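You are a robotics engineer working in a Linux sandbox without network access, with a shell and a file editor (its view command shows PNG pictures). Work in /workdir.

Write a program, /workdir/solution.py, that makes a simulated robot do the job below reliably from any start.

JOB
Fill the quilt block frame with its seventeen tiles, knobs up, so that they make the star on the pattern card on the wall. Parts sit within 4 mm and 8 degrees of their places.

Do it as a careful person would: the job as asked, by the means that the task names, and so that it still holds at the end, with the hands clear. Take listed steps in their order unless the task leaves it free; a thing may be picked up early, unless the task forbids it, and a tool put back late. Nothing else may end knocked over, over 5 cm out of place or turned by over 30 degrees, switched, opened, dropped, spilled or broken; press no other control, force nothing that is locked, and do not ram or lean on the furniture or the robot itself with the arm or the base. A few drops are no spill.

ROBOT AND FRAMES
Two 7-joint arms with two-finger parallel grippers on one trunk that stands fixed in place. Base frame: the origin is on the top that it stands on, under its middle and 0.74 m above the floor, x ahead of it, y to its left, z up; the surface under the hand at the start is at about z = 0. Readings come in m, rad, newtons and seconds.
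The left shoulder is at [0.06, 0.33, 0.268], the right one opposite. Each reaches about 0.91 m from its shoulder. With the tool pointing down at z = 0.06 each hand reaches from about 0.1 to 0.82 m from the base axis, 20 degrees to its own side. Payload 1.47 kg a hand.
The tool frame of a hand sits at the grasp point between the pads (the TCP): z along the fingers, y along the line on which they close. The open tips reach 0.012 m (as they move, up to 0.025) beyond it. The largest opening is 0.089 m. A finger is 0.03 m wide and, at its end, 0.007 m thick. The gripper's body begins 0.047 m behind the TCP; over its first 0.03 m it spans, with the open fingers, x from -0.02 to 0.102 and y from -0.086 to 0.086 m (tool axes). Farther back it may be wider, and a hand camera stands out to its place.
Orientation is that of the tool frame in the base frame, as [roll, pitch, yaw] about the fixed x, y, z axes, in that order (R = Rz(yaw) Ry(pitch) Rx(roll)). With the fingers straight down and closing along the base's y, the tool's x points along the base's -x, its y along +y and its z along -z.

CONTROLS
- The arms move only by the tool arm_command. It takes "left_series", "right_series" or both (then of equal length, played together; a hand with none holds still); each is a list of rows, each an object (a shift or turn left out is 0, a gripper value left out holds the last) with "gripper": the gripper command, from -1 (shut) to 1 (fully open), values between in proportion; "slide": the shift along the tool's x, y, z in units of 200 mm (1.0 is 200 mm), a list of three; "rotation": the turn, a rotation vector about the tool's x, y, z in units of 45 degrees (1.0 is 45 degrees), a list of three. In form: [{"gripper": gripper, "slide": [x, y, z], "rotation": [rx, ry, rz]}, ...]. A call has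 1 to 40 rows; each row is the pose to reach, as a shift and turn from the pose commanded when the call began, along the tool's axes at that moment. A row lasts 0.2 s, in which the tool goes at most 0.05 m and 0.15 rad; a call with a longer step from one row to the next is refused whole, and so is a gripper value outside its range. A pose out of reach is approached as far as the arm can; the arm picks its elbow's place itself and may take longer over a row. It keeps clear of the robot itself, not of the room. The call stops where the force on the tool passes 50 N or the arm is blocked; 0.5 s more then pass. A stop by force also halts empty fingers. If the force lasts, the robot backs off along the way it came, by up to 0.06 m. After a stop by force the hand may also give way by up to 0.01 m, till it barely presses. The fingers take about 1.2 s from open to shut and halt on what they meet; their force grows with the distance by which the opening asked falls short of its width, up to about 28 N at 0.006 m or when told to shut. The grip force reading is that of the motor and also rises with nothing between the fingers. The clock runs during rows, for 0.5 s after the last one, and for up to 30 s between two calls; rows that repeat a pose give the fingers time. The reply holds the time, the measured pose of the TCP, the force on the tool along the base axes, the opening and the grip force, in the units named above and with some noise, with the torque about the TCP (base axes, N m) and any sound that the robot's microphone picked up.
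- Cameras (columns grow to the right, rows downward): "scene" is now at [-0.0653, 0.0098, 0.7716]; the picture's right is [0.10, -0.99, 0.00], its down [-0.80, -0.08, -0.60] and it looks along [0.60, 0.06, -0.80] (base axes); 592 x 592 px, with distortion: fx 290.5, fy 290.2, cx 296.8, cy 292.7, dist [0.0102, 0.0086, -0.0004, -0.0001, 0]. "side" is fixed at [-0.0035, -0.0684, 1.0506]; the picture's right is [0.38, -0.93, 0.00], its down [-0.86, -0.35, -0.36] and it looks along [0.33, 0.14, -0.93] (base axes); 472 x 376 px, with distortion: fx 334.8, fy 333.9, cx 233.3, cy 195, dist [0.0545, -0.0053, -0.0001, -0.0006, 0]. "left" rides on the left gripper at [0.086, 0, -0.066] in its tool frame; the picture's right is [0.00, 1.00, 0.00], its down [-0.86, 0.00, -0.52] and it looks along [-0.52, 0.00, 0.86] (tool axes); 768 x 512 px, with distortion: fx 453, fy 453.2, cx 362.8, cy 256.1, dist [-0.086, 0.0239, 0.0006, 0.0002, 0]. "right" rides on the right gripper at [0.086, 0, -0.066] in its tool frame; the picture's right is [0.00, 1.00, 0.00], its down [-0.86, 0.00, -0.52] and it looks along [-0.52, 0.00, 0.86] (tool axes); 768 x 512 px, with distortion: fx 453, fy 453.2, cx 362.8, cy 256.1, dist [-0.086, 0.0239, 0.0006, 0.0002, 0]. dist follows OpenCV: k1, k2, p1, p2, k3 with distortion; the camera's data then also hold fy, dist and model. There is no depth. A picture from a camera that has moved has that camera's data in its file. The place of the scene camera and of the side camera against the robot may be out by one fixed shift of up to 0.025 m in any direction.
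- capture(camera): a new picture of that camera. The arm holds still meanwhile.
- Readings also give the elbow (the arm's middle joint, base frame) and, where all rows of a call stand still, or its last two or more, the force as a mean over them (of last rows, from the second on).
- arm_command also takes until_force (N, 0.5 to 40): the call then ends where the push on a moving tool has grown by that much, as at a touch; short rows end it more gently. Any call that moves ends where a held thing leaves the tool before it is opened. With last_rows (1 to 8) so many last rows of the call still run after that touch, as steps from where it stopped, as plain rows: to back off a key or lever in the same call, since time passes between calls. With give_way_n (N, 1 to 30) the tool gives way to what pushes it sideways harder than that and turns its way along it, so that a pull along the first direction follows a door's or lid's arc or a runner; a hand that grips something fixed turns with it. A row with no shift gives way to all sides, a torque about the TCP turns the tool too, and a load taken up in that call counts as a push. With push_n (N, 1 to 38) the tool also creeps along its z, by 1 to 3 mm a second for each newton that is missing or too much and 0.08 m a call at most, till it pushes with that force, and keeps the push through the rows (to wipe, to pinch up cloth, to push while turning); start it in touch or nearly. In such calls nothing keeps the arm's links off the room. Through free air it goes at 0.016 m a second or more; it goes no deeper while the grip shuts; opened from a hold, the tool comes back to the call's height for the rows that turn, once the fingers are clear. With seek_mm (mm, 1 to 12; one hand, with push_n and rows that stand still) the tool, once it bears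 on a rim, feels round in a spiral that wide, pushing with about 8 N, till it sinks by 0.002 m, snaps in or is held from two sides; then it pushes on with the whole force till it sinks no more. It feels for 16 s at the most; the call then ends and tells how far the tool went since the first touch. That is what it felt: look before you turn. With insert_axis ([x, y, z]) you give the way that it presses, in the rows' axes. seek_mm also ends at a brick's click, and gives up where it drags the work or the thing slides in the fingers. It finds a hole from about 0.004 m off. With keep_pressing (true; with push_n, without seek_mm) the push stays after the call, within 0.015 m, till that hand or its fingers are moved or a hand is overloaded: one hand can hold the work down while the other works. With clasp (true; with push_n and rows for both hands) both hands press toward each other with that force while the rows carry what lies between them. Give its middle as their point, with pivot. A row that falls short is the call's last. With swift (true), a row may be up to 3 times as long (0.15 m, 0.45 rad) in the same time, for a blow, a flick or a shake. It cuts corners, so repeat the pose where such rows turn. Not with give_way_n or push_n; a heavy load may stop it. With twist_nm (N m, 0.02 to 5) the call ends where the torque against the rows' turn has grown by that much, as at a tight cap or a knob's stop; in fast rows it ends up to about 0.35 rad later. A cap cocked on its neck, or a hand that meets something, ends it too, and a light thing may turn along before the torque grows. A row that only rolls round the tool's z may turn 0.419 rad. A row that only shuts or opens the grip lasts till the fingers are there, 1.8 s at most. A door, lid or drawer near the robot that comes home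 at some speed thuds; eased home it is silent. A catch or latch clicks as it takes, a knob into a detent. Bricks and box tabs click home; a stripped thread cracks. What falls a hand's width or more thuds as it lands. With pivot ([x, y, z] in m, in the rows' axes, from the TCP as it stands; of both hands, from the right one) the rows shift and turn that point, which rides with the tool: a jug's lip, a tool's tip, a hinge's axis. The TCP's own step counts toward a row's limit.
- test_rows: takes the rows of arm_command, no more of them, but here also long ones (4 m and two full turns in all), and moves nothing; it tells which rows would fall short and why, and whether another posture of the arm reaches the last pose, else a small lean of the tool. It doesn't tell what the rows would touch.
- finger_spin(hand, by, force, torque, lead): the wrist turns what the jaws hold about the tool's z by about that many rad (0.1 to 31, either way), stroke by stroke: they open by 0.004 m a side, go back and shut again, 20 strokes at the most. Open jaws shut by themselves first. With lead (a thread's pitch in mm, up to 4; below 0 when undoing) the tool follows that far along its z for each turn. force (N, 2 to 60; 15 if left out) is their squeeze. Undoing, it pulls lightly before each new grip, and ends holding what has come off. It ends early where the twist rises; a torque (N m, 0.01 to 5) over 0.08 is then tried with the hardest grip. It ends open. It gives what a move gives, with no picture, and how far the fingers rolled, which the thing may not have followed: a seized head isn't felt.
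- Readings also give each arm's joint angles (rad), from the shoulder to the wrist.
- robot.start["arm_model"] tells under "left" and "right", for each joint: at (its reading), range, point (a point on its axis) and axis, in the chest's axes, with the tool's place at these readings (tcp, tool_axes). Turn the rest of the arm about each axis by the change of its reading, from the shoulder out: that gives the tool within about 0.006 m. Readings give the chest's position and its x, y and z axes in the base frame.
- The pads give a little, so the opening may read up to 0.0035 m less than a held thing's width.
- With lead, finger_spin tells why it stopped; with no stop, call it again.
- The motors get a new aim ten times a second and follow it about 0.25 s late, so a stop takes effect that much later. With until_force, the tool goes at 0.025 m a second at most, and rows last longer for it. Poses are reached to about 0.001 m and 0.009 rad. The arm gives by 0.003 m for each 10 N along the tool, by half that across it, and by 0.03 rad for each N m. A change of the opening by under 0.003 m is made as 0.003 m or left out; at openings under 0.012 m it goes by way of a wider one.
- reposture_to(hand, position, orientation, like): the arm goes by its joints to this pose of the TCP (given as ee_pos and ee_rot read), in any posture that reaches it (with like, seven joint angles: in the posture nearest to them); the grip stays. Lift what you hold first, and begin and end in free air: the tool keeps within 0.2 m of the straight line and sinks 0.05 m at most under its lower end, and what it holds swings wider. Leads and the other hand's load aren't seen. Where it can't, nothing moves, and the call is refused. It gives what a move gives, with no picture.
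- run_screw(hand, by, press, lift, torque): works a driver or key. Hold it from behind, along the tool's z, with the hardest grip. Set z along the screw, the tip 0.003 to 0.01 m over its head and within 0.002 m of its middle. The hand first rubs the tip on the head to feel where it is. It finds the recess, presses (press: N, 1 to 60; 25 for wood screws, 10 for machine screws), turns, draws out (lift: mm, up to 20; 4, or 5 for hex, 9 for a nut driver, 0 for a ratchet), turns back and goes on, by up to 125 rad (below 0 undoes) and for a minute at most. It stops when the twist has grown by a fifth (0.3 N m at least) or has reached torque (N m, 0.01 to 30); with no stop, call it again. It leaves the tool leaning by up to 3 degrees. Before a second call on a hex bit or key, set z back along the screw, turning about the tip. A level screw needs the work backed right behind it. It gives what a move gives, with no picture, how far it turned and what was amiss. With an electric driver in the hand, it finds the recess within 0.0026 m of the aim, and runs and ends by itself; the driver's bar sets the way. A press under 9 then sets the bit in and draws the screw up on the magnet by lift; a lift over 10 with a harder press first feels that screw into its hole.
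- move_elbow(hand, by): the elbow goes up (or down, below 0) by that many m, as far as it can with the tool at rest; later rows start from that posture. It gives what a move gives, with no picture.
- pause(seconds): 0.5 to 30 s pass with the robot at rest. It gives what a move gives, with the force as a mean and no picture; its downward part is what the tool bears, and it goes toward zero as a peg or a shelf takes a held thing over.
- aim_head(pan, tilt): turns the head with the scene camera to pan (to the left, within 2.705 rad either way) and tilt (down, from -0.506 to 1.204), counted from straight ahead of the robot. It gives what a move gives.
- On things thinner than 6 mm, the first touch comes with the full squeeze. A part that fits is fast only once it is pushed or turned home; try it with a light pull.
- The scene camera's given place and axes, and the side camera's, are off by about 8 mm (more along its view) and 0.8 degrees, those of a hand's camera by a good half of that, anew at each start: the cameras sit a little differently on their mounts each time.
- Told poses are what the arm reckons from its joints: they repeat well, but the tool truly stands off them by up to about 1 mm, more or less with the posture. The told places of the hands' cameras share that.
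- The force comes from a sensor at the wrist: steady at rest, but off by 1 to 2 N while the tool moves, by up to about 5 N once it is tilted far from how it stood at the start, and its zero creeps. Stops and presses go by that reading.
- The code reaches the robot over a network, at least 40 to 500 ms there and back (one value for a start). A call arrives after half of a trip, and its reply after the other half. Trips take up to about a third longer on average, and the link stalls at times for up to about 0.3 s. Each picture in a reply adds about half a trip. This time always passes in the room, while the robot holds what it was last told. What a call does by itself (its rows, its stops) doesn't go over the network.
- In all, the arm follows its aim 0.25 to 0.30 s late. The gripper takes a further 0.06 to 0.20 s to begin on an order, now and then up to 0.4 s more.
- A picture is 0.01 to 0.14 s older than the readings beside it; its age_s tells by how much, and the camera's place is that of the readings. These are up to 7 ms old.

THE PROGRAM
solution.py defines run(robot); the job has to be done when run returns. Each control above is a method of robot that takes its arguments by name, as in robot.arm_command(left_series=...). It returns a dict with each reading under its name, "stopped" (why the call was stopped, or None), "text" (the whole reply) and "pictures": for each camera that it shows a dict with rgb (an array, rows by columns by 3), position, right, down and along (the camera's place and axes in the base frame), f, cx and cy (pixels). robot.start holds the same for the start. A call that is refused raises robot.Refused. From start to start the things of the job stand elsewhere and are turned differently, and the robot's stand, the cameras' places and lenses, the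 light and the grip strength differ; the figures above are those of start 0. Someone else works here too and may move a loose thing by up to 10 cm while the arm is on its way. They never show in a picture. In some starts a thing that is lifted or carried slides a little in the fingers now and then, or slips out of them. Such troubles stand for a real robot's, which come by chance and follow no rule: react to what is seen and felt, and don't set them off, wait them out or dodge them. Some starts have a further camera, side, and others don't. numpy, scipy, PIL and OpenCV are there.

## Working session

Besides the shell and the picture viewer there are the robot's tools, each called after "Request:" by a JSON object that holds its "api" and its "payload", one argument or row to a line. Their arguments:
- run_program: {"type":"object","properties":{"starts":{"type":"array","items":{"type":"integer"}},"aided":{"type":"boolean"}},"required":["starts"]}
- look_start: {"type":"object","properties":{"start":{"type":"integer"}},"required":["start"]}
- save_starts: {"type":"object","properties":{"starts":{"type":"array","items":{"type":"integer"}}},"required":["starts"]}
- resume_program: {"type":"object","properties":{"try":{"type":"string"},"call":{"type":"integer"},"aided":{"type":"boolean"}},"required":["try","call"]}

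Start 0 reads:
clock: 0.0
left_ee_pos: [0.4248, 0.1837, 0.2866]
left_ee_rot: [3.14, 0.0, 3.14]
left_wrist_force: [0.0, 0.0, 0.0]
left_ft_torque: [0.0, 0.0, 0.0]
left_grip_width: 0.0889
left_finger_force: 0.0
left_joint angles: [0.679, -0.298, -0.262, 2.168, -0.08, 1.265, -2.69]
left_elbow: [0.0392, 0.3642, 0.5631]
right_ee_pos: [0.365, -0.142, 0.3362]
right_ee_rot: [3.141, 0.0, 3.14]
right_wrist_force: [0.0, 0.0, 0.0]
right_ft_torque: [0.0, 0.0, 0.0]
right_grip_width: 0.0889
right_finger_force: 0.1
right_joint angles: [1.054, -0.449, -0.393, 2.126, -0.169, 1.436, -2.423]
right_elbow: [0.036, -0.412, 0.553]
chest position: [-0.0001, -0.0001, 0.2678]
chest axes: [[1.0, -0.0004, 0.0], [0.0004, 1.0, 0.0], [0.0, 0.0, 1.0]]
head pan, tilt: [0.103, 0.929]
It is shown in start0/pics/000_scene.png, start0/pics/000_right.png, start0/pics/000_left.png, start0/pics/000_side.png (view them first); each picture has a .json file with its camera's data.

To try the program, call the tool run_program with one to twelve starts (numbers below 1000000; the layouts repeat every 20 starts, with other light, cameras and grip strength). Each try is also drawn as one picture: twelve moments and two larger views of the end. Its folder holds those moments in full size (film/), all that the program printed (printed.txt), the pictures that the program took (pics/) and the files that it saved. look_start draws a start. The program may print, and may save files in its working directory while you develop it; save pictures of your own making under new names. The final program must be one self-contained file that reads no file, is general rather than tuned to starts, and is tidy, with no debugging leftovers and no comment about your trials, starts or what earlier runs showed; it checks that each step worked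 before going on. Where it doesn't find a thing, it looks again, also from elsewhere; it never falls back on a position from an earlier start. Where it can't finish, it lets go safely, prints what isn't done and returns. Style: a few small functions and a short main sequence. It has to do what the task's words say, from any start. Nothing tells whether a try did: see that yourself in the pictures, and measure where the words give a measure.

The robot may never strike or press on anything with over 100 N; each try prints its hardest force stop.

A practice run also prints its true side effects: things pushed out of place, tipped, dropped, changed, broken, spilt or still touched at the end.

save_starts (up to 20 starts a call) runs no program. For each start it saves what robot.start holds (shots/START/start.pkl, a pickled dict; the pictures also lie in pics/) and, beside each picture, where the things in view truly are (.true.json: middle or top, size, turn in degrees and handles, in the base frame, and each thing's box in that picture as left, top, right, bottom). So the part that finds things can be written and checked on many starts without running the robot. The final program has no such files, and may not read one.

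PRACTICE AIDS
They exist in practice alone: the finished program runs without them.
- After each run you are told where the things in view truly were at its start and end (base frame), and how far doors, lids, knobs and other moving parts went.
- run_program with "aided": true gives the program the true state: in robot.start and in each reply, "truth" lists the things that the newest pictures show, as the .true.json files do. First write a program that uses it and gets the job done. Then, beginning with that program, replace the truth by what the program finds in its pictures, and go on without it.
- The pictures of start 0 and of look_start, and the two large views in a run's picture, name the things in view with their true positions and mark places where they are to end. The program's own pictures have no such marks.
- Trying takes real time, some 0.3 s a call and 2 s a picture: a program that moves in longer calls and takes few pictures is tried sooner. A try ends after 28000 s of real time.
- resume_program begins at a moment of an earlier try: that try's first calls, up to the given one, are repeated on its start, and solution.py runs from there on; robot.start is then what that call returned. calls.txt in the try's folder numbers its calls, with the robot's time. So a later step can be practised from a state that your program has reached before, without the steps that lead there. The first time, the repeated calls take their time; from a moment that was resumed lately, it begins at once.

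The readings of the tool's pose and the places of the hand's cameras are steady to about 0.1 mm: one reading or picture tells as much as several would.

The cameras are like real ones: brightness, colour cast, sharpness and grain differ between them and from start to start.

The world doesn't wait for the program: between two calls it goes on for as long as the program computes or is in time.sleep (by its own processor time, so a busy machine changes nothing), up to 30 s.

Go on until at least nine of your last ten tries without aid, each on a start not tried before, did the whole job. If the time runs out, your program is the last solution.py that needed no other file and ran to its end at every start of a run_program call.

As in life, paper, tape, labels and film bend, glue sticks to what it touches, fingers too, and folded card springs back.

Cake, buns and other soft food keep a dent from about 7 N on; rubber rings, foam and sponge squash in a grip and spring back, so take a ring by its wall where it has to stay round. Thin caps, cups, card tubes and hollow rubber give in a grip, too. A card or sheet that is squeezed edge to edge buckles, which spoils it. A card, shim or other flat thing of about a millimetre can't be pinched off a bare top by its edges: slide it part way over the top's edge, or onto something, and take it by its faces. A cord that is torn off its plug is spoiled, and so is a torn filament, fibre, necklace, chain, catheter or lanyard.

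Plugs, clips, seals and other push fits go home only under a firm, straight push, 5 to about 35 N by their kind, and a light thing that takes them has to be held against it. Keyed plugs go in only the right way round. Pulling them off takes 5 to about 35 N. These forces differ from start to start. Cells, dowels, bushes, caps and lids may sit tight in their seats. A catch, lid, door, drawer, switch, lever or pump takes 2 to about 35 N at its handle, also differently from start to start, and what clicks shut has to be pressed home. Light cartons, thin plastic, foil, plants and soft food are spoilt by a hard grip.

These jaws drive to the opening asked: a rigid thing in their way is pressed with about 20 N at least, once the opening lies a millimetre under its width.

```bash
cd /workdir; ls -laR . | head -50; cat start0/pics/*.json; nproc; free -g; python3 -c "import cv2, scipy, numpy; print(cv2.__version__, scipy.__version__, numpy.__version__)"
```

```text
.:
total 16
drwxr-xr-x  4 agent agent 4096 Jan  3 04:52 .
drwxr-xr-x 22 root  root  4096 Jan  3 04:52 ..
drwxr-xr-x  2 agent agent 4096 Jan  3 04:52 pics
drwxr-xr-x  3 agent agent 4096 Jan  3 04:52 start0

./pics:
total 8
drwxr-xr-x 2 agent agent 4096 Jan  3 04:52 .
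drwxr-xr-x 4 agent agent 4096 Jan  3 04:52 ..

./start0:
total 12
drwxr-xr-x 3 agent agent 4096 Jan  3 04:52 .
drwxr-xr-x 4 agent agent 4096 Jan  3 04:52 ..
drwxr-xr-x 2 agent agent 4096 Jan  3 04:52 pics

./start0/pics:
total 1800
drwxr-xr-x 2 agent agent   4096 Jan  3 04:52 .
drwxr-xr-x 3 agent agent   4096 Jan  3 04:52 ..
-rw-r--r-- 1 agent agent    270 Jan  1  1970 000_left.json
-rw-r--r-- 1 agent agent 505736 Jan  1  1970 000_left.png
-rw-r--r-- 1 agent agent    272 Jan  1  1970 000_right.json
-rw-r--r-- 1 agent agent 446104 Jan  1  1970 000_right.png
-rw-r--r-- 1 agent agent    278 Jan  1  1970 000_scene.json
-rw-r--r-- 1 agent agent 553061 Jan  1  1970 000_scene.png
-rw-r--r-- 1 agent agent    280 Jan  1  1970 000_side.json
-rw-r--r-- 1 agent agent 305856 Jan  1  1970 000_side.png
{"position": [0.3381, 0.183, 0.353], "right": [0.0035, 1.0, 0.0009], "down": [0.8556, -0.0035, 0.5175], "along": [0.5175, -0.001, -0.8556], "f": 453.0, "cx": 362.8, "cy": 256.1, "fy": 453.2, "dist": [-0.086, 0.0239, 0.0006, 0.0002, 0], "model": "radial", "age_s": 0.028}{"position": [0.2766, -0.1416, 0.4033], "right": [0.0023, 1.0, -0.0], "down": [0.8555, -0.0019, 0.5178], "along": [0.5178, -0.0012, -0.8555], "f": 453.0, "cx": 362.8, "cy": 256.1, "fy": 453.2, "dist": [-0.086, 0.0239, 0.0006, 0.0002, 0], "model": "radial", "age_s": 0.045}{"position": [-0.0653, 0.0098, 0.7716], "right": [0.1025, -0.9947, 0.0], "down": [-0.7965, -0.0821, -0.5991], "along": [0.5959, 0.0614, -0.8007], "f": 290.5, "cx": 296.8, "cy": 292.7, "fy": 290.2, "dist": [0.0102, 0.0086, -0.0004, -0.0001, 0], "model": "radial", "age_s": 0.021}{"position": [-0.0035, -0.0684, 1.0506], "right": [0.3779, -0.9258, 0.0], "down": [-0.8643, -0.3528, -0.3584], "along": [0.3318, 0.1354, -0.9336], "f": 334.8, "cx": 233.3, "cy": 195.0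, "fy": 333.9, "dist": [0.0545, -0.0053, -0.0001, -0.0006, 0], "model": "radial", "age_s": 0.101}2
               total        used        free      shared  buff/cache   available
Mem:               3           0           3           0           0           3
Swap:              0           0           0
4.12.0 1.16.1 2.3.5
```

View /workdir/start0/pics/000_scene.png

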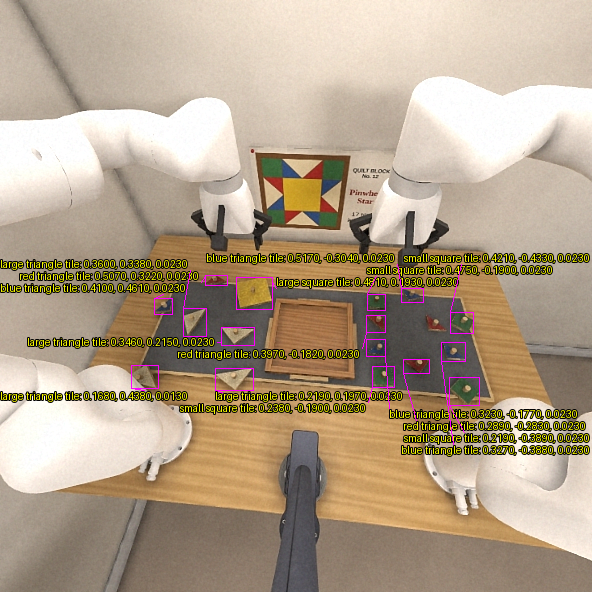

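View /workdir/start0/pics/000_right.png

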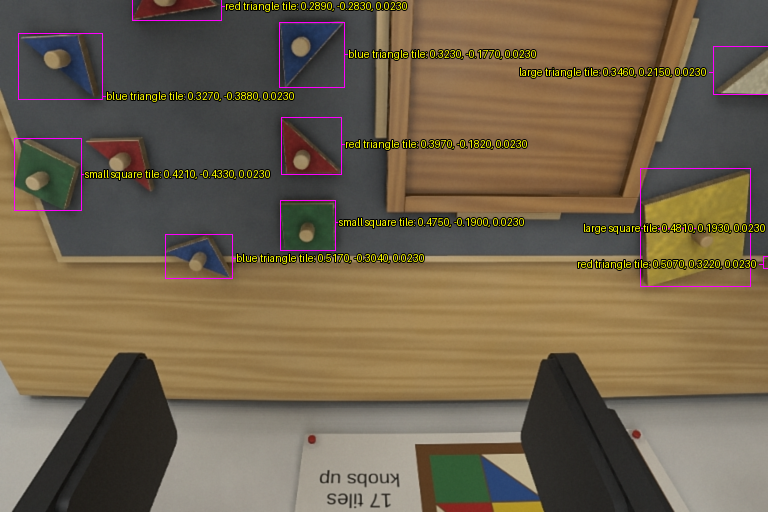

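View /workdir/start0/pics/000_left.png

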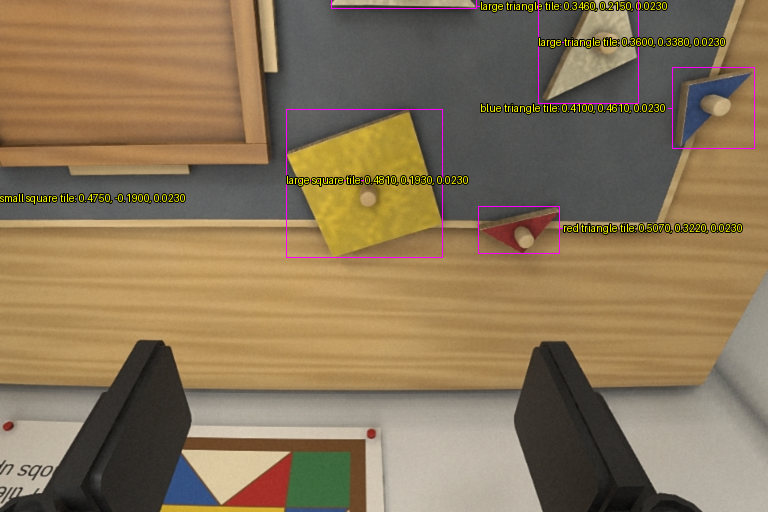

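View /workdir/start0/pics/000_side.png

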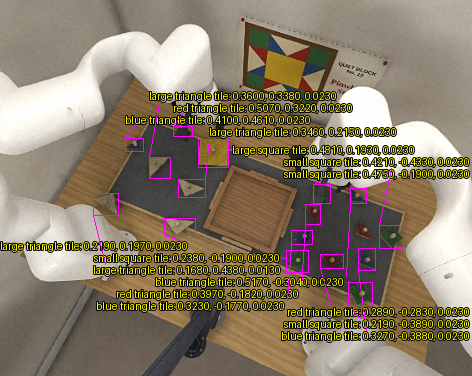

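Request:
{"api": "save_starts", "payload": {
  "starts": [0,1,2,3,4,5,6,7,8,9,10,11,12,13,14,15,16,17,18,19]
}}

```text
shots/0: start.pkl, pics/000_scene.true.json, pics/000_right.true.json, pics/000_left.true.json, pics/000_side.true.json
shots/1: start.pkl, pics/000_scene.true.json, pics/000_right.true.json, pics/000_left.true.json, pics/000_side.true.json
shots/2: start.pkl, pics/000_scene.true.json, pics/000_right.true.json, pics/000_left.true.json, pics/000_side.true.json
shots/3: start.pkl, pics/000_scene.true.json, pics/000_right.true.json, pics/000_left.true.json, pics/000_side.true.json
shots/4: start.pkl, pics/000_scene.true.json, pics/000_right.true.json, pics/000_left.true.json, pics/000_side.true.json
shots/5: start.pkl, pics/000_scene.true.json, pics/000_right.true.json, pics/000_left.true.json, pics/000_side.true.json
shots/6: start.pkl, pics/000_scene.true.json, pics/000_right.true.json, pics/000_left.true.json, pics/000_side.true.json
shots/7: start.pkl, pics/000_scene.true.json, pics/000_right.true.json, pics/000_left.true.json, pics/000_side.true.json
shots/8: start.pkl, pics/000_scene.true.json, pics/000_right.true.json, pics/000_left.true.json, pics/000_side.true.json
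shots/9: start.pkl, pics/000_scene.true.json, pics/000_right.true.json, pics/000_left.true.json, pics/000_side.true.json
shots/10: start.pkl, pics/000_scene.true.json, pics/000_right.true.json, pics/000_left.true.json, pics/000_side.true.json
shots/11: start.pkl, pics/000_scene.true.json, pics/000_right.true.json, pics/000_left.true.json, pics/000_side.true.json
shots/12: start.pkl, pics/000_scene.true.json, pics/000_right.true.json, pics/000_left.true.json, pics/000_side.true.json
shots/13: start.pkl, pics/000_scene.true.json, pics/000_right.true.json, pics/000_left.true.json, pics/000_side.true.json
shots/14: start.pkl, pics/000_scene.true.json, pics/000_right.true.json, pics/000_left.true.json, pics/000_side.true.json
shots/15: start.pkl, pics/000_scene.true.json, pics/000_right.true.json, pics/000_left.true.json, pics/000_side.true.json
shots/16: start.pkl, pics/000_scene.true.json, pics/000_right.true.json, pics/000_left.true.json, pics/000_side.true.json
shots/17: start.pkl, pics/000_scene.true.json, pics/000_right.true.json, pics/000_left.true.json, pics/000_side.true.json
shots/18: start.pkl, pics/000_scene.true.json, pics/000_right.true.json, pics/000_left.true.json, pics/000_side.true.json
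shots/19: start.pkl, pics/000_scene.true.json, pics/000_right.true.json, pics/000_left.true.json, pics/000_side.true.json
```

```bash
cd /workdir; ls shots/0 shots/0/pics; cat shots/0/pics/000_scene.true.json; python3 -c "
import pickle
d=pickle.load(open('shots/0/start.pkl','rb'))
for k,v in d.items():
    if k=='pictures':
        for c,p in v.items():
            print(c,{a:(b if a!='rgb' else (b.shape,b.dtype)) for a,b in p.items()})
    else: print(k,repr(v))
"
```

```text
shots/0:
pics
start.pkl

shots/0/pics:
000_left.json
000_left.png
000_left.true.json
000_right.json
000_right.png
000_right.true.json
000_scene.json
000_scene.png
000_scene.true.json
000_side.json
000_side.png
000_side.true.json
{"time_s": 0.0, "things": [{"name": "large square tile", "centre": [0.481, 0.193, 0.023], "size": [0.099, 0.099, 0.027], "yaw": 110.0, "tilt": 0, "foot_top_z": [0.009, 0.036], "box": [236, 277, 272, 309]}, {"name": "small square tile", "centre": [0.475, -0.19, 0.023], "size": [0.049, 0.049, 0.027], "yaw": -90.0, "tilt": 0, "foot_top_z": [0.009, 0.036], "box": [367, 294, 385, 310]}, {"name": "large triangle tile", "centre": [0.346, 0.215, 0.023], "size": [0.07, 0.07, 0.027], "yaw": -45.0, "tilt": 0, "foot_top_z": [0.009, 0.036], "box": [221, 327, 254, 345]}, {"name": "blue triangle tile", "centre": [0.41, 0.461, 0.023], "size": [0.049, 0.049, 0.027], "yaw": 13.0, "tilt": 0, "foot_top_z": [0.009, 0.036], "box": [154, 298, 172, 314]}, {"name": "red triangle tile", "centre": [0.507, 0.322, 0.023], "size": [0.049, 0.049, 0.027], "yaw": 150.0, "tilt": 0, "foot_top_z": [0.009, 0.036], "box": [205, 275, 227, 285]}, {"name": "small square tile", "centre": [0.421, -0.433, 0.023], "size": [0.049, 0.049, 0.027], "yaw": 59.0, "tilt": 0, "foot_top_z": [0.009, 0.036], "box": [450, 312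, 473, 333]}, {"name": "large triangle tile", "centre": [0.219, 0.197, 0.023], "size": [0.07, 0.07, 0.027], "yaw": -30.0, "tilt": 0, "foot_top_z": [0.009, 0.036], "box": [215, 368, 253, 390]}, {"name": "blue triangle tile", "centre": [0.517, -0.304, 0.023], "size": [0.049, 0.049, 0.027], "yaw": -71.0, "tilt": 0, "foot_top_z": [0.009, 0.036], "box": [401, 288, 423, 302]}, {"name": "red triangle tile", "centre": [0.397, -0.182, 0.023], "size": [0.049, 0.049, 0.027], "yaw": 90.0, "tilt": 0, "foot_top_z": [0.009, 0.036], "box": [366, 315, 385, 332]}, {"name": "small square tile", "centre": [0.238, -0.19, 0.023], "size": [0.049, 0.049, 0.027], "yaw": -90.0, "tilt": 0, "foot_top_z": [0.009, 0.036], "box": [372, 366, 394, 387]}, {"name": "large triangle tile", "centre": [0.36, 0.338, 0.023], "size": [0.07, 0.07, 0.027], "yaw": -152.0, "tilt": 0, "foot_top_z": [0.009, 0.036], "box": [183, 308, 206, 336]}, {"name": "blue triangle tile", "centre": [0.323, -0.177, 0.023], "size": [0.049, 0.049, 0.027], "yaw": 0.0, "tilt": 0, "foot_top_z": [0.009, 0.036], "box": [366, 339, 385, 356]}, {"name": "red triangle tile", "centre": [0.289, -0.283, 0.023], "size": [0.049, 0.049, 0.027], "yaw": -38.0, "tilt": 0, "foot_top_z": [0.009, 0.036], "box": [403, 359, 429, 373]}, {"name": "small square tile", "centre": [0.219, -0.389, 0.023], "size": [0.049, 0.049, 0.027], "yaw": 43.0, "tilt": 0, "foot_top_z": [0.009, 0.036], "box": [449, 377, 479, 405]}, {"name": "large triangle tile", "centre": [0.168, 0.438, 0.013], "size": [0.07, 0.07, 0.027], "yaw": 124.0, "tilt": 21, "foot_top_z": [-0.017, 0.043], "box": [131, 365, 158, 388]}, {"name": "blue triangle tile", "centre": [0.327, -0.388, 0.023], "size": [0.049, 0.049, 0.027], "yaw": -90.0, "tilt": 0, "foot_top_z": [0.009, 0.036], "box": [441, 342, 465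, 361]}]}stopped None
text 'clock: 0.0\nleft_ee_pos: [0.4248, 0.1837, 0.2866]\nleft_ee_rot: [3.14, 0.0, 3.14]\nleft_wrist_force: [0.0, 0.0, 0.0]\nleft_ft_torque: [0.0, 0.0, 0.0]\nleft_grip_width: 0.0889\nleft_finger_force: 0.0\nleft_joint angles: [0.679, -0.298, -0.262, 2.168, -0.08, 1.265, -2.69]\nleft_elbow: [0.0392, 0.3642, 0.5631]\nright_ee_pos: [0.365, -0.142, 0.3362]\nright_ee_rot: [3.141, 0.0, 3.14]\nright_wrist_force: [0.0, 0.0, 0.0]\nright_ft_torque: [0.0, 0.0, 0.0]\nright_grip_width: 0.0889\nright_finger_force: 0.1\nright_joint angles: [1.054, -0.449, -0.393, 2.126, -0.169, 1.436, -2.423]\nright_elbow: [0.036, -0.412, 0.553]\nchest position: [-0.0001, -0.0001, 0.2678]\nchest axes: [[1.0, -0.0004, 0.0], [0.0004, 1.0, 0.0], [0.0, 0.0, 1.0]]\nhead pan, tilt: [0.103, 0.929]'
clock 0.0
left_ee_pos [0.4248, 0.1837, 0.2866]
left_ee_rot [3.14, 0.0, 3.14]
left_wrist_force [0.0, 0.0, 0.0]
left_ft_torque [0.0, 0.0, 0.0]
left_grip_width 0.0889
left_finger_force 0.0
left_joint angles [0.679, -0.298, -0.262, 2.168, -0.08, 1.265, -2.69]
left_elbow [0.0392, 0.3642, 0.5631]
right_ee_pos [0.365, -0.142, 0.3362]
right_ee_rot [3.141, 0.0, 3.14]
right_wrist_force [0.0, 0.0, 0.0]
right_ft_torque [0.0, 0.0, 0.0]
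right_grip_width 0.0889
right_finger_force 0.1
right_joint angles [1.054, -0.449, -0.393, 2.126, -0.169, 1.436, -2.423]
right_elbow [0.036, -0.412, 0.553]
chest position [-0.0001, -0.0001, 0.2678]
chest axes [[1.0, -0.0004, 0.0], [0.0004, 1.0, 0.0], [0.0, 0.0, 1.0]]
head pan, tilt [0.103, 0.929]
scene {'position': array([-0.0653,  0.0098,  0.7716]), 'right': array([ 0.1025, -0.9947,  0.    ]), 'down': array([-0.7965, -0.0821, -0.5991]), 'along': array([ 0.5959,  0.0614, -0.8007]), 'f': 290.5, 'cx': 296.8, 'cy': 292.7, 'fy': 290.2, 'dist': array([ 0.0102,  0.0086, -0.0004, -0.0001,  0.    ]), 'model': 'radial', 'age_s': 0.021, 'rgb': ((592, 592, 3), dtype('uint8'))}
right {'position': array([ 0.2766, -0.1416,  0.4033]), 'right': array([ 0.0023,  1.    , -0.    ]), 'down': array([ 0.8555, -0.0019,  0.5178]), 'along': array([ 0.5178, -0.0012, -0.8555]), 'f': 453.0, 'cx': 362.8, 'cy': 256.1, 'fy': 453.2, 'dist': array([-0.086 ,  0.0239,  0.0006,  0.0002,  0.    ]), 'model': 'radial', 'age_s': 0.045, 'rgb': ((512, 768, 3), dtype('uint8'))}
left {'position': array([0.3381, 0.183 , 0.353 ]), 'right': array([3.5e-03, 1.0e+00, 9.0e-04]), 'down': array([ 0.8556, -0.0035,  0.5175]), 'along': array([ 0.5175, -0.001 , -0.8556]), 'f': 453.0, 'cx': 362.8, 'cy': 256.1, 'fy': 453.2, 'dist': array([-0.086 ,  0.0239,  0.0006,  0.0002,  0.    ]), 'model': 'radial', 'age_s': 0.028, 'rgb': ((512, 768, 3), dtype('uint8'))}
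side {'position': array([-0.0035, -0.0684,  1.0506]), 'right': array([ 0.3779, -0.9258,  0.    ]), 'down': array([-0.8643, -0.3528, -0.3584]), 'along': array([ 0.3318,  0.1354, -0.9336]), 'f': 334.8, 'cx': 233.3, 'cy': 195.0, 'fy': 333.9, 'dist': array([ 0.0545, -0.0053, -0.0001, -0.0006,  0.    ]), 'model': 'radial', 'age_s': 0.101, 'rgb': ((376, 472, 3), dtype('uint8'))}
arm_model {'left': {'at': [0.67876, -0.29915, -0.26145, 2.16752, -0.08081, 1.26519, -2.69025], 'range': [[-3.05433, 3.05433], [-2.02458, 2.05949], [-3.05433, 3.05433], [-0.05236, 3.15905], [-3.05433, 3.05433], [-1.65806, 3.10669], [-3.05433, 3.05433]], 'point': [[0.06, 0.33, 0.0], [0.06, 0.33, 0.0], [-0.0072, 0.3842, 0.28], [0.039, 0.3643, 0.295], [0.3564, 0.2169, 0.2654], [0.3564, 0.2169, 0.2654], [0.4247, 0.1837, 0.1683]], 'axis': [[0.0, 0.0, -1.0], [0.6279, 0.7783, 0.0], [0.2293, -0.185, -0.9556], [0.4143, 0.907, -0.0762], [-0.8574, 0.417, 0.3015], [0.4376, 0.8992, 0.0007], [0.0002, -0.0009, 1.0]], 'slides': [False, False, False, False, False, False, False], 'tcp': [0.4247, 0.1839, 0.0185], 'tool_axes': [[-1.0, 0.0016, 0.0002], [0.0016, 1.0, 0.0009], [-0.0002, 0.0009, -1.0]]}, 'right': {'at': [1.05418, -0.44855, -0.3934, 2.12494, -0.1686, 1.43676, -2.42182], 'range': [[-3.05433, 3.05433], [-2.02458, 2.05949], [-3.05433, 3.05433], [-0.05236, 3.15905], [-3.05433, 3.05433], [-1.65806, 3.10669], [-3.05433, 3.05433]], 'point': [[0.06, -0.33, 0.0], [0.06, -0.33, 0.0], [-0.0028, -0.4405, 0.264], [0.0363, -0.4124, 0.2851], [0.3079, -0.1919, 0.3151], [0.3079, -0.1919, 0.3151], [0.3651, -0.1418, 0.2181]], 'axis': [[0.0, 0.0, 1.0], [-0.8695, 0.4939, 0.0], [-0.2142, -0.3771, 0.901], [-0.6326, 0.7565, 0.1662], [0.7456, 0.6528, -0.1335], [-0.6588, 0.7524, -0.0001], [0.0002, 0.0, -1.0]], 'slides': [False, False, False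, False, False, False, False], 'tcp': [0.3651, -0.1419, 0.0683], 'tool_axes': [[-1.0, 0.0006, -0.0002], [0.0006, 1.0, 0.0], [0.0002, 0.0, -1.0]]}}
```

```bash
cd /workdir; mkdir -p tmp; python3 -c "
import pickle,cv2,numpy as np, json,glob
ims=[]
for s in range(20):
    d=pickle.load(open(f'shots/{s}/start.pkl','rb'))
    p=d['pictures']
    print(s,{k:v['rgb'].shape for k,v in p.items()}, p['scene']['position'],p['scene']['f'],p['left']['f'],p['right']['f'],d['head pan, tilt'],d['left_ee_pos'],d['right_ee_pos'],d['chest position'])
    ims.append(cv2.resize(p['scene']['rgb'],(592,592))[110:450,60:560])
for k in range(2):
    a=ims[k*10:k*10+10]+[ims[0]*0]*2
    m=np.vstack([np.hstack(a[i*3:i*3+3]) for i in range(4)])
    cv2.imwrite(f'tmp/m{k}.png',m[:,:,::-1])
"
```

```text
0 {'scene': (592, 592, 3), 'right': (512, 768, 3), 'left': (512, 768, 3), 'side': (376, 472, 3)} [-0.0653  0.0098  0.7716] 290.5 453.0 453.0 [0.103, 0.929] [0.4248, 0.1837, 0.2866] [0.365, -0.142, 0.3362] [-0.0001, -0.0001, 0.2678]
1 {'scene': (592, 592, 3), 'right': (512, 768, 3), 'left': (512, 768, 3), 'side': (376, 472, 3)} [-0.0784 -0.0091  0.759 ] 247.7 453.0 453.0 [-0.112, 1.07] [0.4632, 0.0046, 0.3388] [0.4194, -0.4847, 0.2561] [-0.0001, -0.0002, 0.2681]
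2 {'scene': (592, 592, 3), 'right': (512, 768, 3), 'left': (512, 768, 3), 'side': (376, 472, 3)} [-0.0822  0.007   0.7556] 236.4 453.0 453.0 [0.089, 1.112] [0.4517, 0.2498, 0.2716] [0.4298, -0.1716, 0.2626] [0.0001, -0.0001, 0.2681]
3 {'scene': (592, 592, 3), 'right': (512, 768, 3), 'left': (512, 768, 3), 'side': (376, 472, 3)} [-0.0737  0.002   0.7627] 219.8 453.0 453.0 [0.023, 1.026] [0.4137, 0.2074, 0.2561] [0.4267, -0.178, 0.2849] [0.0, 0.0001, 0.2682]
4 {'scene': (592, 592, 3), 'right': (512, 768, 3), 'left': (512, 768, 3), 'side': (376, 472, 3)} [-0.0762 -0.0128  0.7611] 261.6 453.0 453.0 [-0.152, 1.044] [0.4584, 0.0644, 0.2535] [0.4134, -0.2992, 0.2892] [-0.0001, -0.0, 0.268]
5 {'scene': (592, 592, 3), 'right': (512, 768, 3), 'left': (512, 768, 3), 'side': (376, 472, 3)} [-0.078   0.0012  0.7588] 269.9 453.0 453.0 [0.014, 1.072] [0.38, 0.0939, 0.3181] [0.4203, -0.1951, 0.3085] [-0.0001, 0.0001, 0.2679]
6 {'scene': (592, 592, 3), 'right': (512, 768, 3), 'left': (512, 768, 3), 'side': (376, 472, 3)} [-0.0773  0.0047  0.7595] 229.0 453.0 453.0 [0.056, 1.063] [0.3563, 0.1631, 0.3409] [0.3523, -0.1721, 0.3259] [-0.0001, 0.0001, 0.268]
7 {'scene': (592, 592, 3), 'right': (512, 768, 3), 'left': (512, 768, 3), 'side': (376, 472, 3)} [-0.0781  0.0067  0.7589] 246.1 453.0 453.0 [0.08, 1.07] [0.3934, 0.2444, 0.3132] [0.4528, -0.0967, 0.2487] [0.0001, 0.0002, 0.2679]
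8 {'scene': (592, 592, 3), 'right': (512, 768, 3), 'left': (512, 768, 3), 'side': (376, 472, 3)} [-0.0639  0.0014  0.7726] 278.9 453.0 453.0 [0.014, 0.918] [0.4103, 0.2146, 0.3217] [0.424, -0.1862, 0.2995] [-0.0001, 0.0001, 0.2677]
9 {'scene': (592, 592, 3), 'right': (512, 768, 3), 'left': (512, 768, 3), 'side': (376, 472, 3)} [-0.0771  0.0016  0.7596] 305.5 453.0 453.0 [0.019, 1.063] [0.3683, 0.1316, 0.3015] [0.4322, -0.1665, 0.2835] [-0.0, 0.0, 0.2681]
10 {'scene': (592, 592, 3), 'right': (512, 768, 3), 'left': (512, 768, 3), 'side': (376, 472, 3)} [-0.0788  0.013   0.759 ] 216.7 453.0 453.0 [0.159, 1.07] [0.4242, 0.1854, 0.2788] [0.4308, -0.1691, 0.2737] [0.0001, 0.0001, 0.2682]
11 {'scene': (592, 592, 3), 'right': (512, 768, 3), 'left': (512, 768, 3), 'side': (376, 472, 3)} [-0.08   -0.0081  0.7575] 225.6 453.0 453.0 [-0.101, 1.087] [0.4625, 0.0127, 0.2692] [0.3804, -0.3749, 0.2902] [-0.0, -0.0001, 0.2679]
12 {'scene': (592, 592, 3), 'right': (512, 768, 3), 'left': (512, 768, 3), 'side': (376, 472, 3)} [-0.0738  0.0018  0.7625] 231.6 453.0 453.0 [0.021, 1.028] [0.4396, 0.2294, 0.2652] [0.4258, -0.182, 0.2465] [-0.0001, 0.0, 0.2679]
13 {'scene': (592, 592, 3), 'right': (512, 768, 3), 'left': (512, 768, 3), 'side': (376, 472, 3)} [-0.0734  0.0063  0.7631] 223.0 453.0 453.0 [0.073, 1.021] [0.421, 0.1919, 0.3091] [0.4289, -0.1746, 0.2768] [-0.0001, -0.0, 0.268]
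14 {'scene': (592, 592, 3), 'right': (512, 768, 3), 'left': (512, 768, 3), 'side': (376, 472, 3)} [-0.0785 -0.0156  0.7596] 227.3 453.0 453.0 [-0.188, 1.061] [0.5149, 0.0058, 0.3121] [0.2468, -0.6842, 0.2704] [0.0001, -0.0, 0.268]
15 {'scene': (592, 592, 3), 'right': (512, 768, 3), 'left': (512, 768, 3), 'side': (376, 472, 3)} [-0.0756  0.0175  0.7624] 216.2 453.0 453.0 [0.204, 1.028] [0.3931, 0.244, 0.2842] [0.4522, -0.0985, 0.2691] [-0.0, 0.0001, 0.2682]
16 {'scene': (592, 592, 3), 'right': (512, 768, 3), 'left': (512, 768, 3), 'side': (376, 472, 3)} [-0.0758  0.0046  0.7608] 228.9 453.0 453.0 [0.054, 1.047] [0.4456, 0.1251, 0.2558] [0.5487, -0.3474, 0.2616] [0.0001, 0.0, 0.2681]
17 {'scene': (592, 592, 3), 'right': (512, 768, 3), 'left': (512, 768, 3), 'side': (376, 472, 3)} [-0.0765  0.0099  0.7605] 307.8 453.0 453.0 [0.117, 1.051] [0.3772, 0.2684, 0.3478] [0.3877, -0.0543, 0.293] [0.0001, -0.0001, 0.268]
18 {'scene': (592, 592, 3), 'right': (512, 768, 3), 'left': (512, 768, 3), 'side': (376, 472, 3)} [-0.078  -0.0027  0.7589] 245.3 453.0 453.0 [-0.033, 1.07] [0.3786, 0.1006, 0.3271] [0.4098, -0.2153, 0.297] [0.0, -0.0001, 0.2681]
19 {'scene': (592, 592, 3), 'right': (512, 768, 3), 'left': (512, 768, 3), 'side': (376, 472, 3)} [-0.0787  0.0194  0.7601] 305.6 453.0 453.0 [0.234, 1.056] [0.3828, 0.2603, 0.2972] [0.3739, -0.1158, 0.3438] [0.0, 0.0002, 0.2679]
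```

View /workdir/tmp/m0.png

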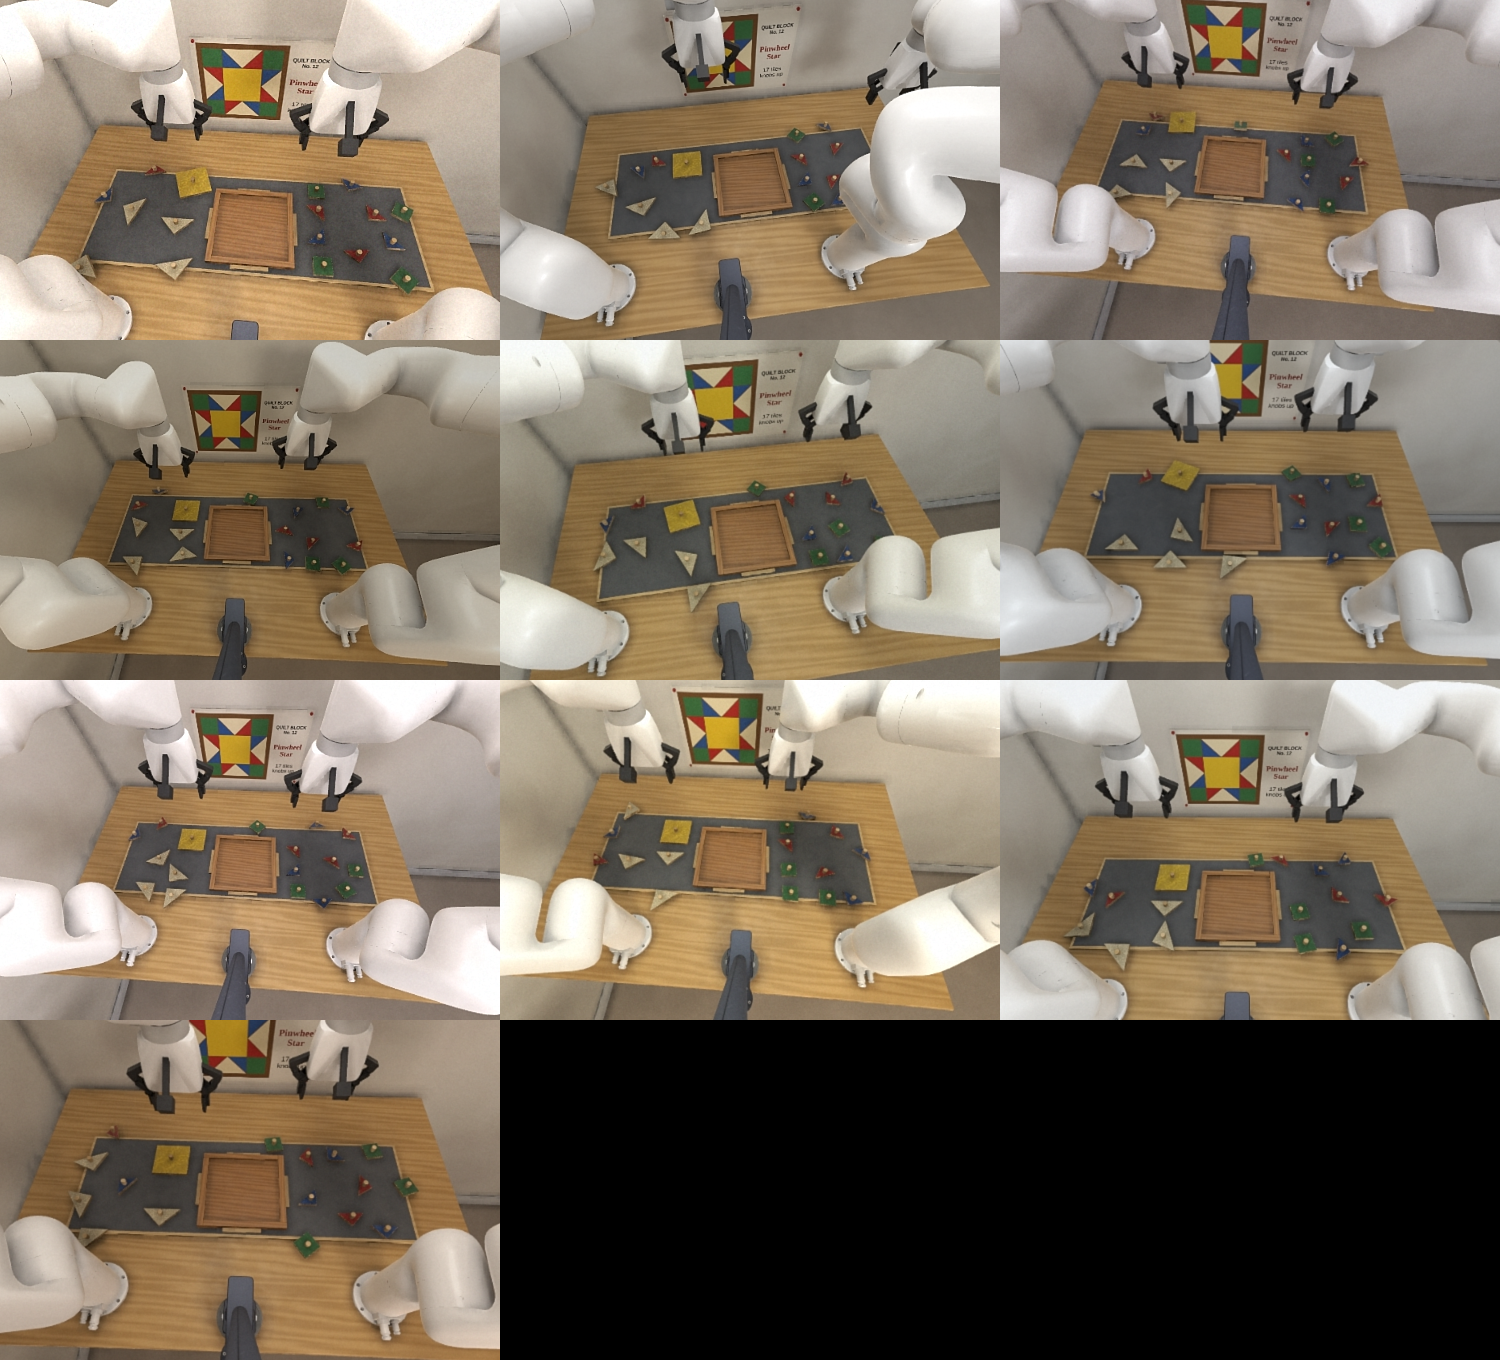

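View /workdir/tmp/m1.png

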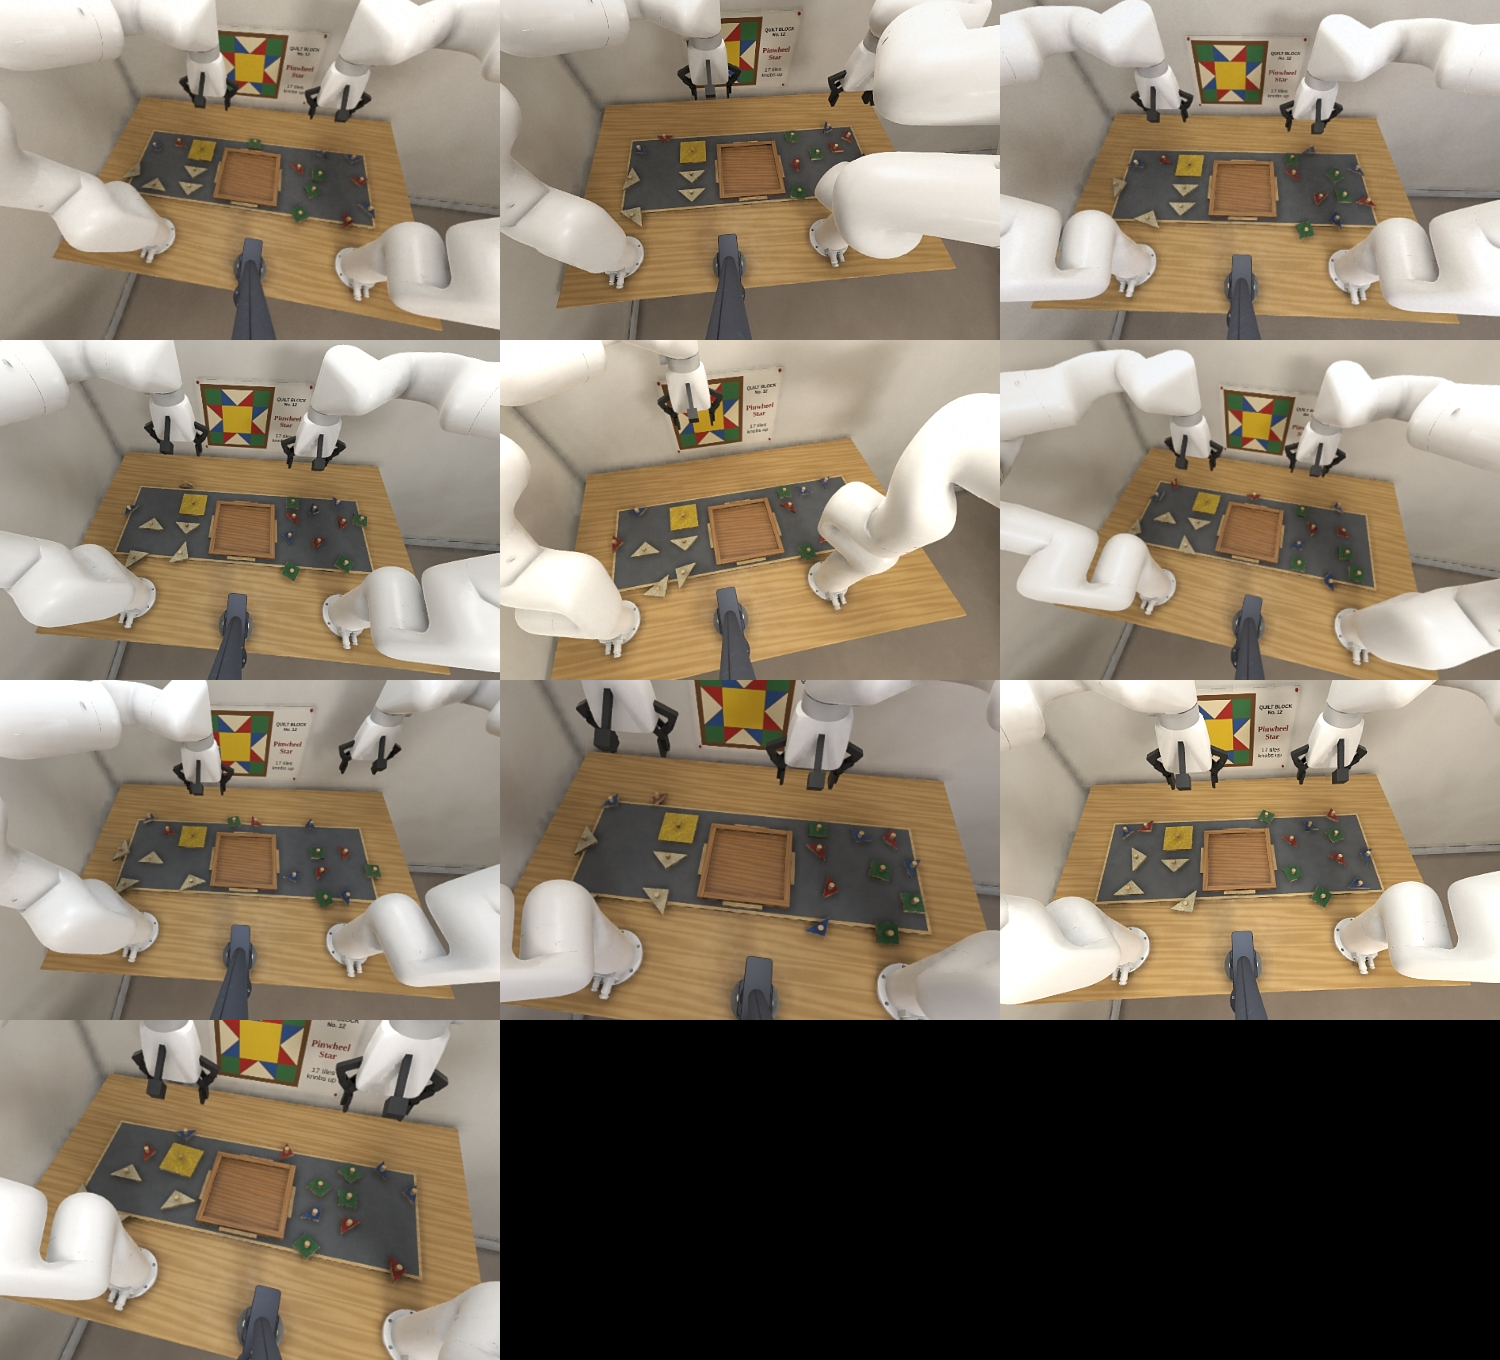

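```bash
cd /workdir; cat > tmp/truth.py <<'E'
import json,glob
def truth(s):
    T={}
    for f in glob.glob(f'/workdir/shots/{s}/pics/*.true.json'):
        for t in json.load(open(f))['things']:
            T[(t['name'],tuple(t['centre']))]=t
    return list(T.values())
if __name__=='__main__':
    import numpy as np
    allc=[]
    for s in range(20):
        T=truth(s)
        print(s,len(T),[ (t['name'],t['centre'],t['yaw'],t['tilt']) for t in T if t['tilt']!=0 or t['centre'][2]!=0.023 or 'tile' not in t['name']])
        allc+=[(t['name'],*t['centre']) for t in T]
    for n in set(a[0] for a in allc):
        c=np.array([a[1:] for a in allc if a[0]==n]); print(n,c.min(0),c.max(0))
E
python3 tmp/truth.py; python3 -c "
import pickle
for s in range(20):
    d=pickle.load(open(f'/workdir/shots/{s}/start.pkl','rb'))
    print(s,d['left_ee_rot'],d['right_ee_rot'],d['left_joint angles'],d['right_joint angles'])
"
```

```text
0 16 [('large triangle tile', [0.168, 0.438, 0.013], 124.0, 21)]
1 16 [('blue triangle tile', [0.534, -0.412, 0.02], 83.0, 16), ('large triangle tile', [0.178, 0.188, 0.015], 127.0, 22), ('large triangle tile', [0.364, 0.384, 0.019], 105.0, 8)]
2 16 [('small square tile', [0.525, 0.033, 0.022], -90.0, 21), ('red triangle tile', [0.554, 0.372, 0.013], -55.0, 17)]
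3 16 [('blue triangle tile', [0.549, 0.344, 0.013], -44.0, 21)]
4 16 [('large triangle tile', [0.119, 0.07, 0.018], -176.0, 8)]
5 16 [('blue triangle tile', [0.407, 0.471, 0.02], 106.0, 14), ('large triangle tile', [0.169, 0.021, 0.018], 173.0, 9), ('large triangle tile', [0.172, 0.204, 0.013], 134.0, 21)]
6 16 [('large triangle tile', [0.184, 0.23, 0.02], 179.0, 11), ('blue triangle tile', [0.523, -0.287, 0.022], 142.0, 16)]
7 16 [('large triangle tile', [0.167, 0.25, 0.018], 173.0, 8), ('blue triangle tile', [0.55, -0.222, 0.013], -63.0, 20), ('large triangle tile', [0.526, 0.471, 0.022], 53.0, 10)]
8 16 [('large triangle tile', [0.176, 0.329, 0.019], 89.0, 9)]
9 16 [('red triangle tile', [0.537, 0.391, 0.019], -115.0, 11), ('small square tile', [0.183, -0.166, 0.02], 39.0, 10), ('large triangle tile', [0.172, 0.38, 0.018], 178.0, 9)]
10 16 []
11 16 [('large triangle tile', [0.178, 0.319, 0.019], 97.0, 10)]
12 16 [('blue triangle tile', [0.535, -0.264, 0.019], -1.0, 14), ('small square tile', [0.183, -0.209, 0.019], 17.0, 11), ('large triangle tile', [0.331, 0.481, 0.018], 68.0, 14)]
13 16 [('red triangle tile', [0.55, 0.265, 0.0], -83.0, 90), ('small square tile', [0.185, -0.173, 0.02], -27.0, 11), ('large triangle tile', [0.177, 0.364, 0.019], 176.0, 10)]
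14 16 [('large triangle tile', [0.148, 0.216, 0.022], -16.0, 12)]
15 16 [('blue triangle tile', [0.532, -0.3, 0.02], -122.0, 12), ('blue triangle tile', [0.198, -0.261, 0.022], -124.0, 16)]
16 16 [('large triangle tile', [0.362, 0.49, 0.016], 28.0, 12), ('blue triangle tile', [0.525, 0.418, 0.022], 39.0, 15)]
17 16 [('red triangle tile', [0.539, 0.338, 0.02], -152.0, 18), ('small square tile', [0.187, -0.302, 0.02], -177.0, 15), ('large triangle tile', [0.167, 0.454, 0.018], 178.0, 8), ('blue triangle tile', [0.191, -0.136, 0.02], -11.0, 16)]
18 16 [('large triangle tile', [0.199, 0.176, 0.023], -11.0, 14), ('small square tile', [0.19, -0.255, 0.021], -36.0, 12)]
19 16 [('large triangle tile', [0.195, 0.44, 0.018], -39.0, 8)]
small square tile [ 0.164 -0.542  0.019] [0.525 0.052 0.023]
large square tile [0.385 0.11  0.023] [0.519 0.315 0.023]
blue triangle tile [ 0.158 -0.547  0.013] [0.55  0.497 0.023]
red triangle tile [ 0.214 -0.53   0.   ] [0.554 0.499 0.023]
large triangle tile [0.119 0.021 0.013] [0.526 0.561 0.023]
0 [3.14, 0.0, 3.14] [3.141, 0.0, 3.14] [0.679, -0.298, -0.262, 2.168, -0.08, 1.265, -2.69] [1.054, -0.449, -0.393, 2.126, -0.169, 1.436, -2.423]
1 [-3.142, 0.001, 3.141] [-3.141, 0.0, 3.14] [0.464, 0.141, 0.236, 1.557, -0.035, 1.445, -2.438] [-1.29, -0.407, 0.773, 2.238, 0.298, 1.218, 2.478]
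2 [-3.141, 0.0, 3.141] [3.142, 0.0, -3.141] [1.333, -0.497, -0.949, 2.166, -0.415, 1.304, -2.58] [1.44, -0.422, -0.897, 2.183, -0.346, 1.25, -2.44]
3 [3.142, 0.0, 3.14] [3.14, -0.002, 3.14] [0.653, -0.356, -0.283, 2.3, -0.105, 1.185, -2.716] [1.429, -0.459, -0.869, 2.145, -0.354, 1.321, -2.435]
4 [3.141, 0.0, 3.142] [3.14, -0.001, 3.141] [0.503, 0.014, 0.087, 1.95, -0.002, 1.176, -2.553] [1.121, -0.658, -0.794, 2.246, -0.456, 1.412, -2.62]
5 [3.141, 0.0, 3.14] [3.142, 0.002, 3.135] [0.85, -0.283, -0.187, 2.068, -0.052, 1.353, -2.459] [1.424, -0.536, -0.841, 2.117, -0.396, 1.414, -2.412]
6 [3.14, 0.0, 3.141] [-3.142, -0.002, 3.138] [1.077, -0.527, -0.421, 2.157, -0.209, 1.475, -2.414] [1.063, -0.56, -0.426, 2.22, -0.222, 1.443, -2.414]
7 [3.142, 0.002, 3.141] [-3.14, 0.002, 3.14] [1.319, -0.721, -0.764, 2.208, -0.476, 1.506, -2.414] [0.463, -0.056, 0.073, 2.044, 0.002, 1.154, -2.606]
8 [3.142, 0.0, 3.142] [-3.14, 0.0, 3.14] [0.651, -0.391, -0.272, 2.142, -0.105, 1.379, -2.723] [1.419, -0.489, -0.848, 2.122, -0.368, 1.374, -2.431]
9 [-3.141, 0.0, 3.14] [3.141, 0.0, -3.142] [1.063, -0.421, -0.407, 2.204, -0.168, 1.332, -2.416] [1.442, -0.407, -0.878, 2.122, -0.323, 1.3, -2.449]
10 [-3.142, 0.0, 3.142] [-3.141, 0.0, -3.142] [0.675, -0.3, -0.264, 2.19, -0.082, 1.243, -2.691] [1.442, -0.417, -0.887, 2.152, -0.333, 1.278, -2.443]
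11 [3.142, 0.0, 3.142] [-3.142, 0.002, 3.14] [0.426, 0.124, 0.257, 1.778, -0.033, 1.244, -2.45] [-0.904, -0.665, 0.579, 2.339, 0.351, 1.393, 2.651]
12 [3.141, 0.002, 3.14] [-3.141, 0.0, -3.141] [1.353, -0.51, -0.92, 2.204, -0.417, 1.288, -2.52] [1.433, -0.457, -0.913, 2.244, -0.382, 1.216, -2.429]
13 [3.141, 0.0, 3.14] [3.142, 0.0, 3.14] [0.675, -0.326, -0.265, 2.126, -0.087, 1.333, -2.698] [1.435, -0.44, -0.88, 2.157, -0.349, 1.293, -2.436]
14 [3.141, 0.002, 3.14] [3.141, 0.0, 3.141] [0.298, 0.3, 0.394, 1.442, -0.117, 1.421, -2.449] [-1.072, -0.257, -0.01, 2.185, -0.003, 1.213, 2.059]
15 [3.142, 0.001, -3.14] [3.141, 0.0, 3.141] [1.396, -0.787, -0.838, 2.279, -0.559, 1.471, -2.347] [0.531, -0.07, 0.002, 2.002, 0.0, 1.211, -2.608]
16 [3.141, 0.0, -3.142] [3.142, 0.0, 3.14] [0.705, -0.129, -0.208, 2.1, -0.03, 1.169, -2.63] [1.766, -0.592, -1.501, 1.857, -0.604, 1.372, -2.726]
17 [3.141, 0.0, -3.141] [-3.14, 0.0, -3.141] [1.169, -0.728, -0.649, 2.159, -0.414, 1.599, -2.499] [0.648, -0.169, 0.047, 2.037, 0.007, 1.276, -2.449]
18 [-3.142, 0.0, 3.142] [-3.136, 0.005, -3.138] [0.862, -0.3, -0.202, 2.058, -0.061, 1.379, -2.461] [1.374, -0.611, -0.817, 2.194, -0.445, 1.412, -2.412]
19 [3.14, -0.003, 3.14] [3.142, 0.0, -3.142] [1.229, -0.754, -0.735, 2.286, -0.478, 1.478, -2.447] [1.068, -0.363, -0.382, 2.042, -0.134, 1.44, -2.416]
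```

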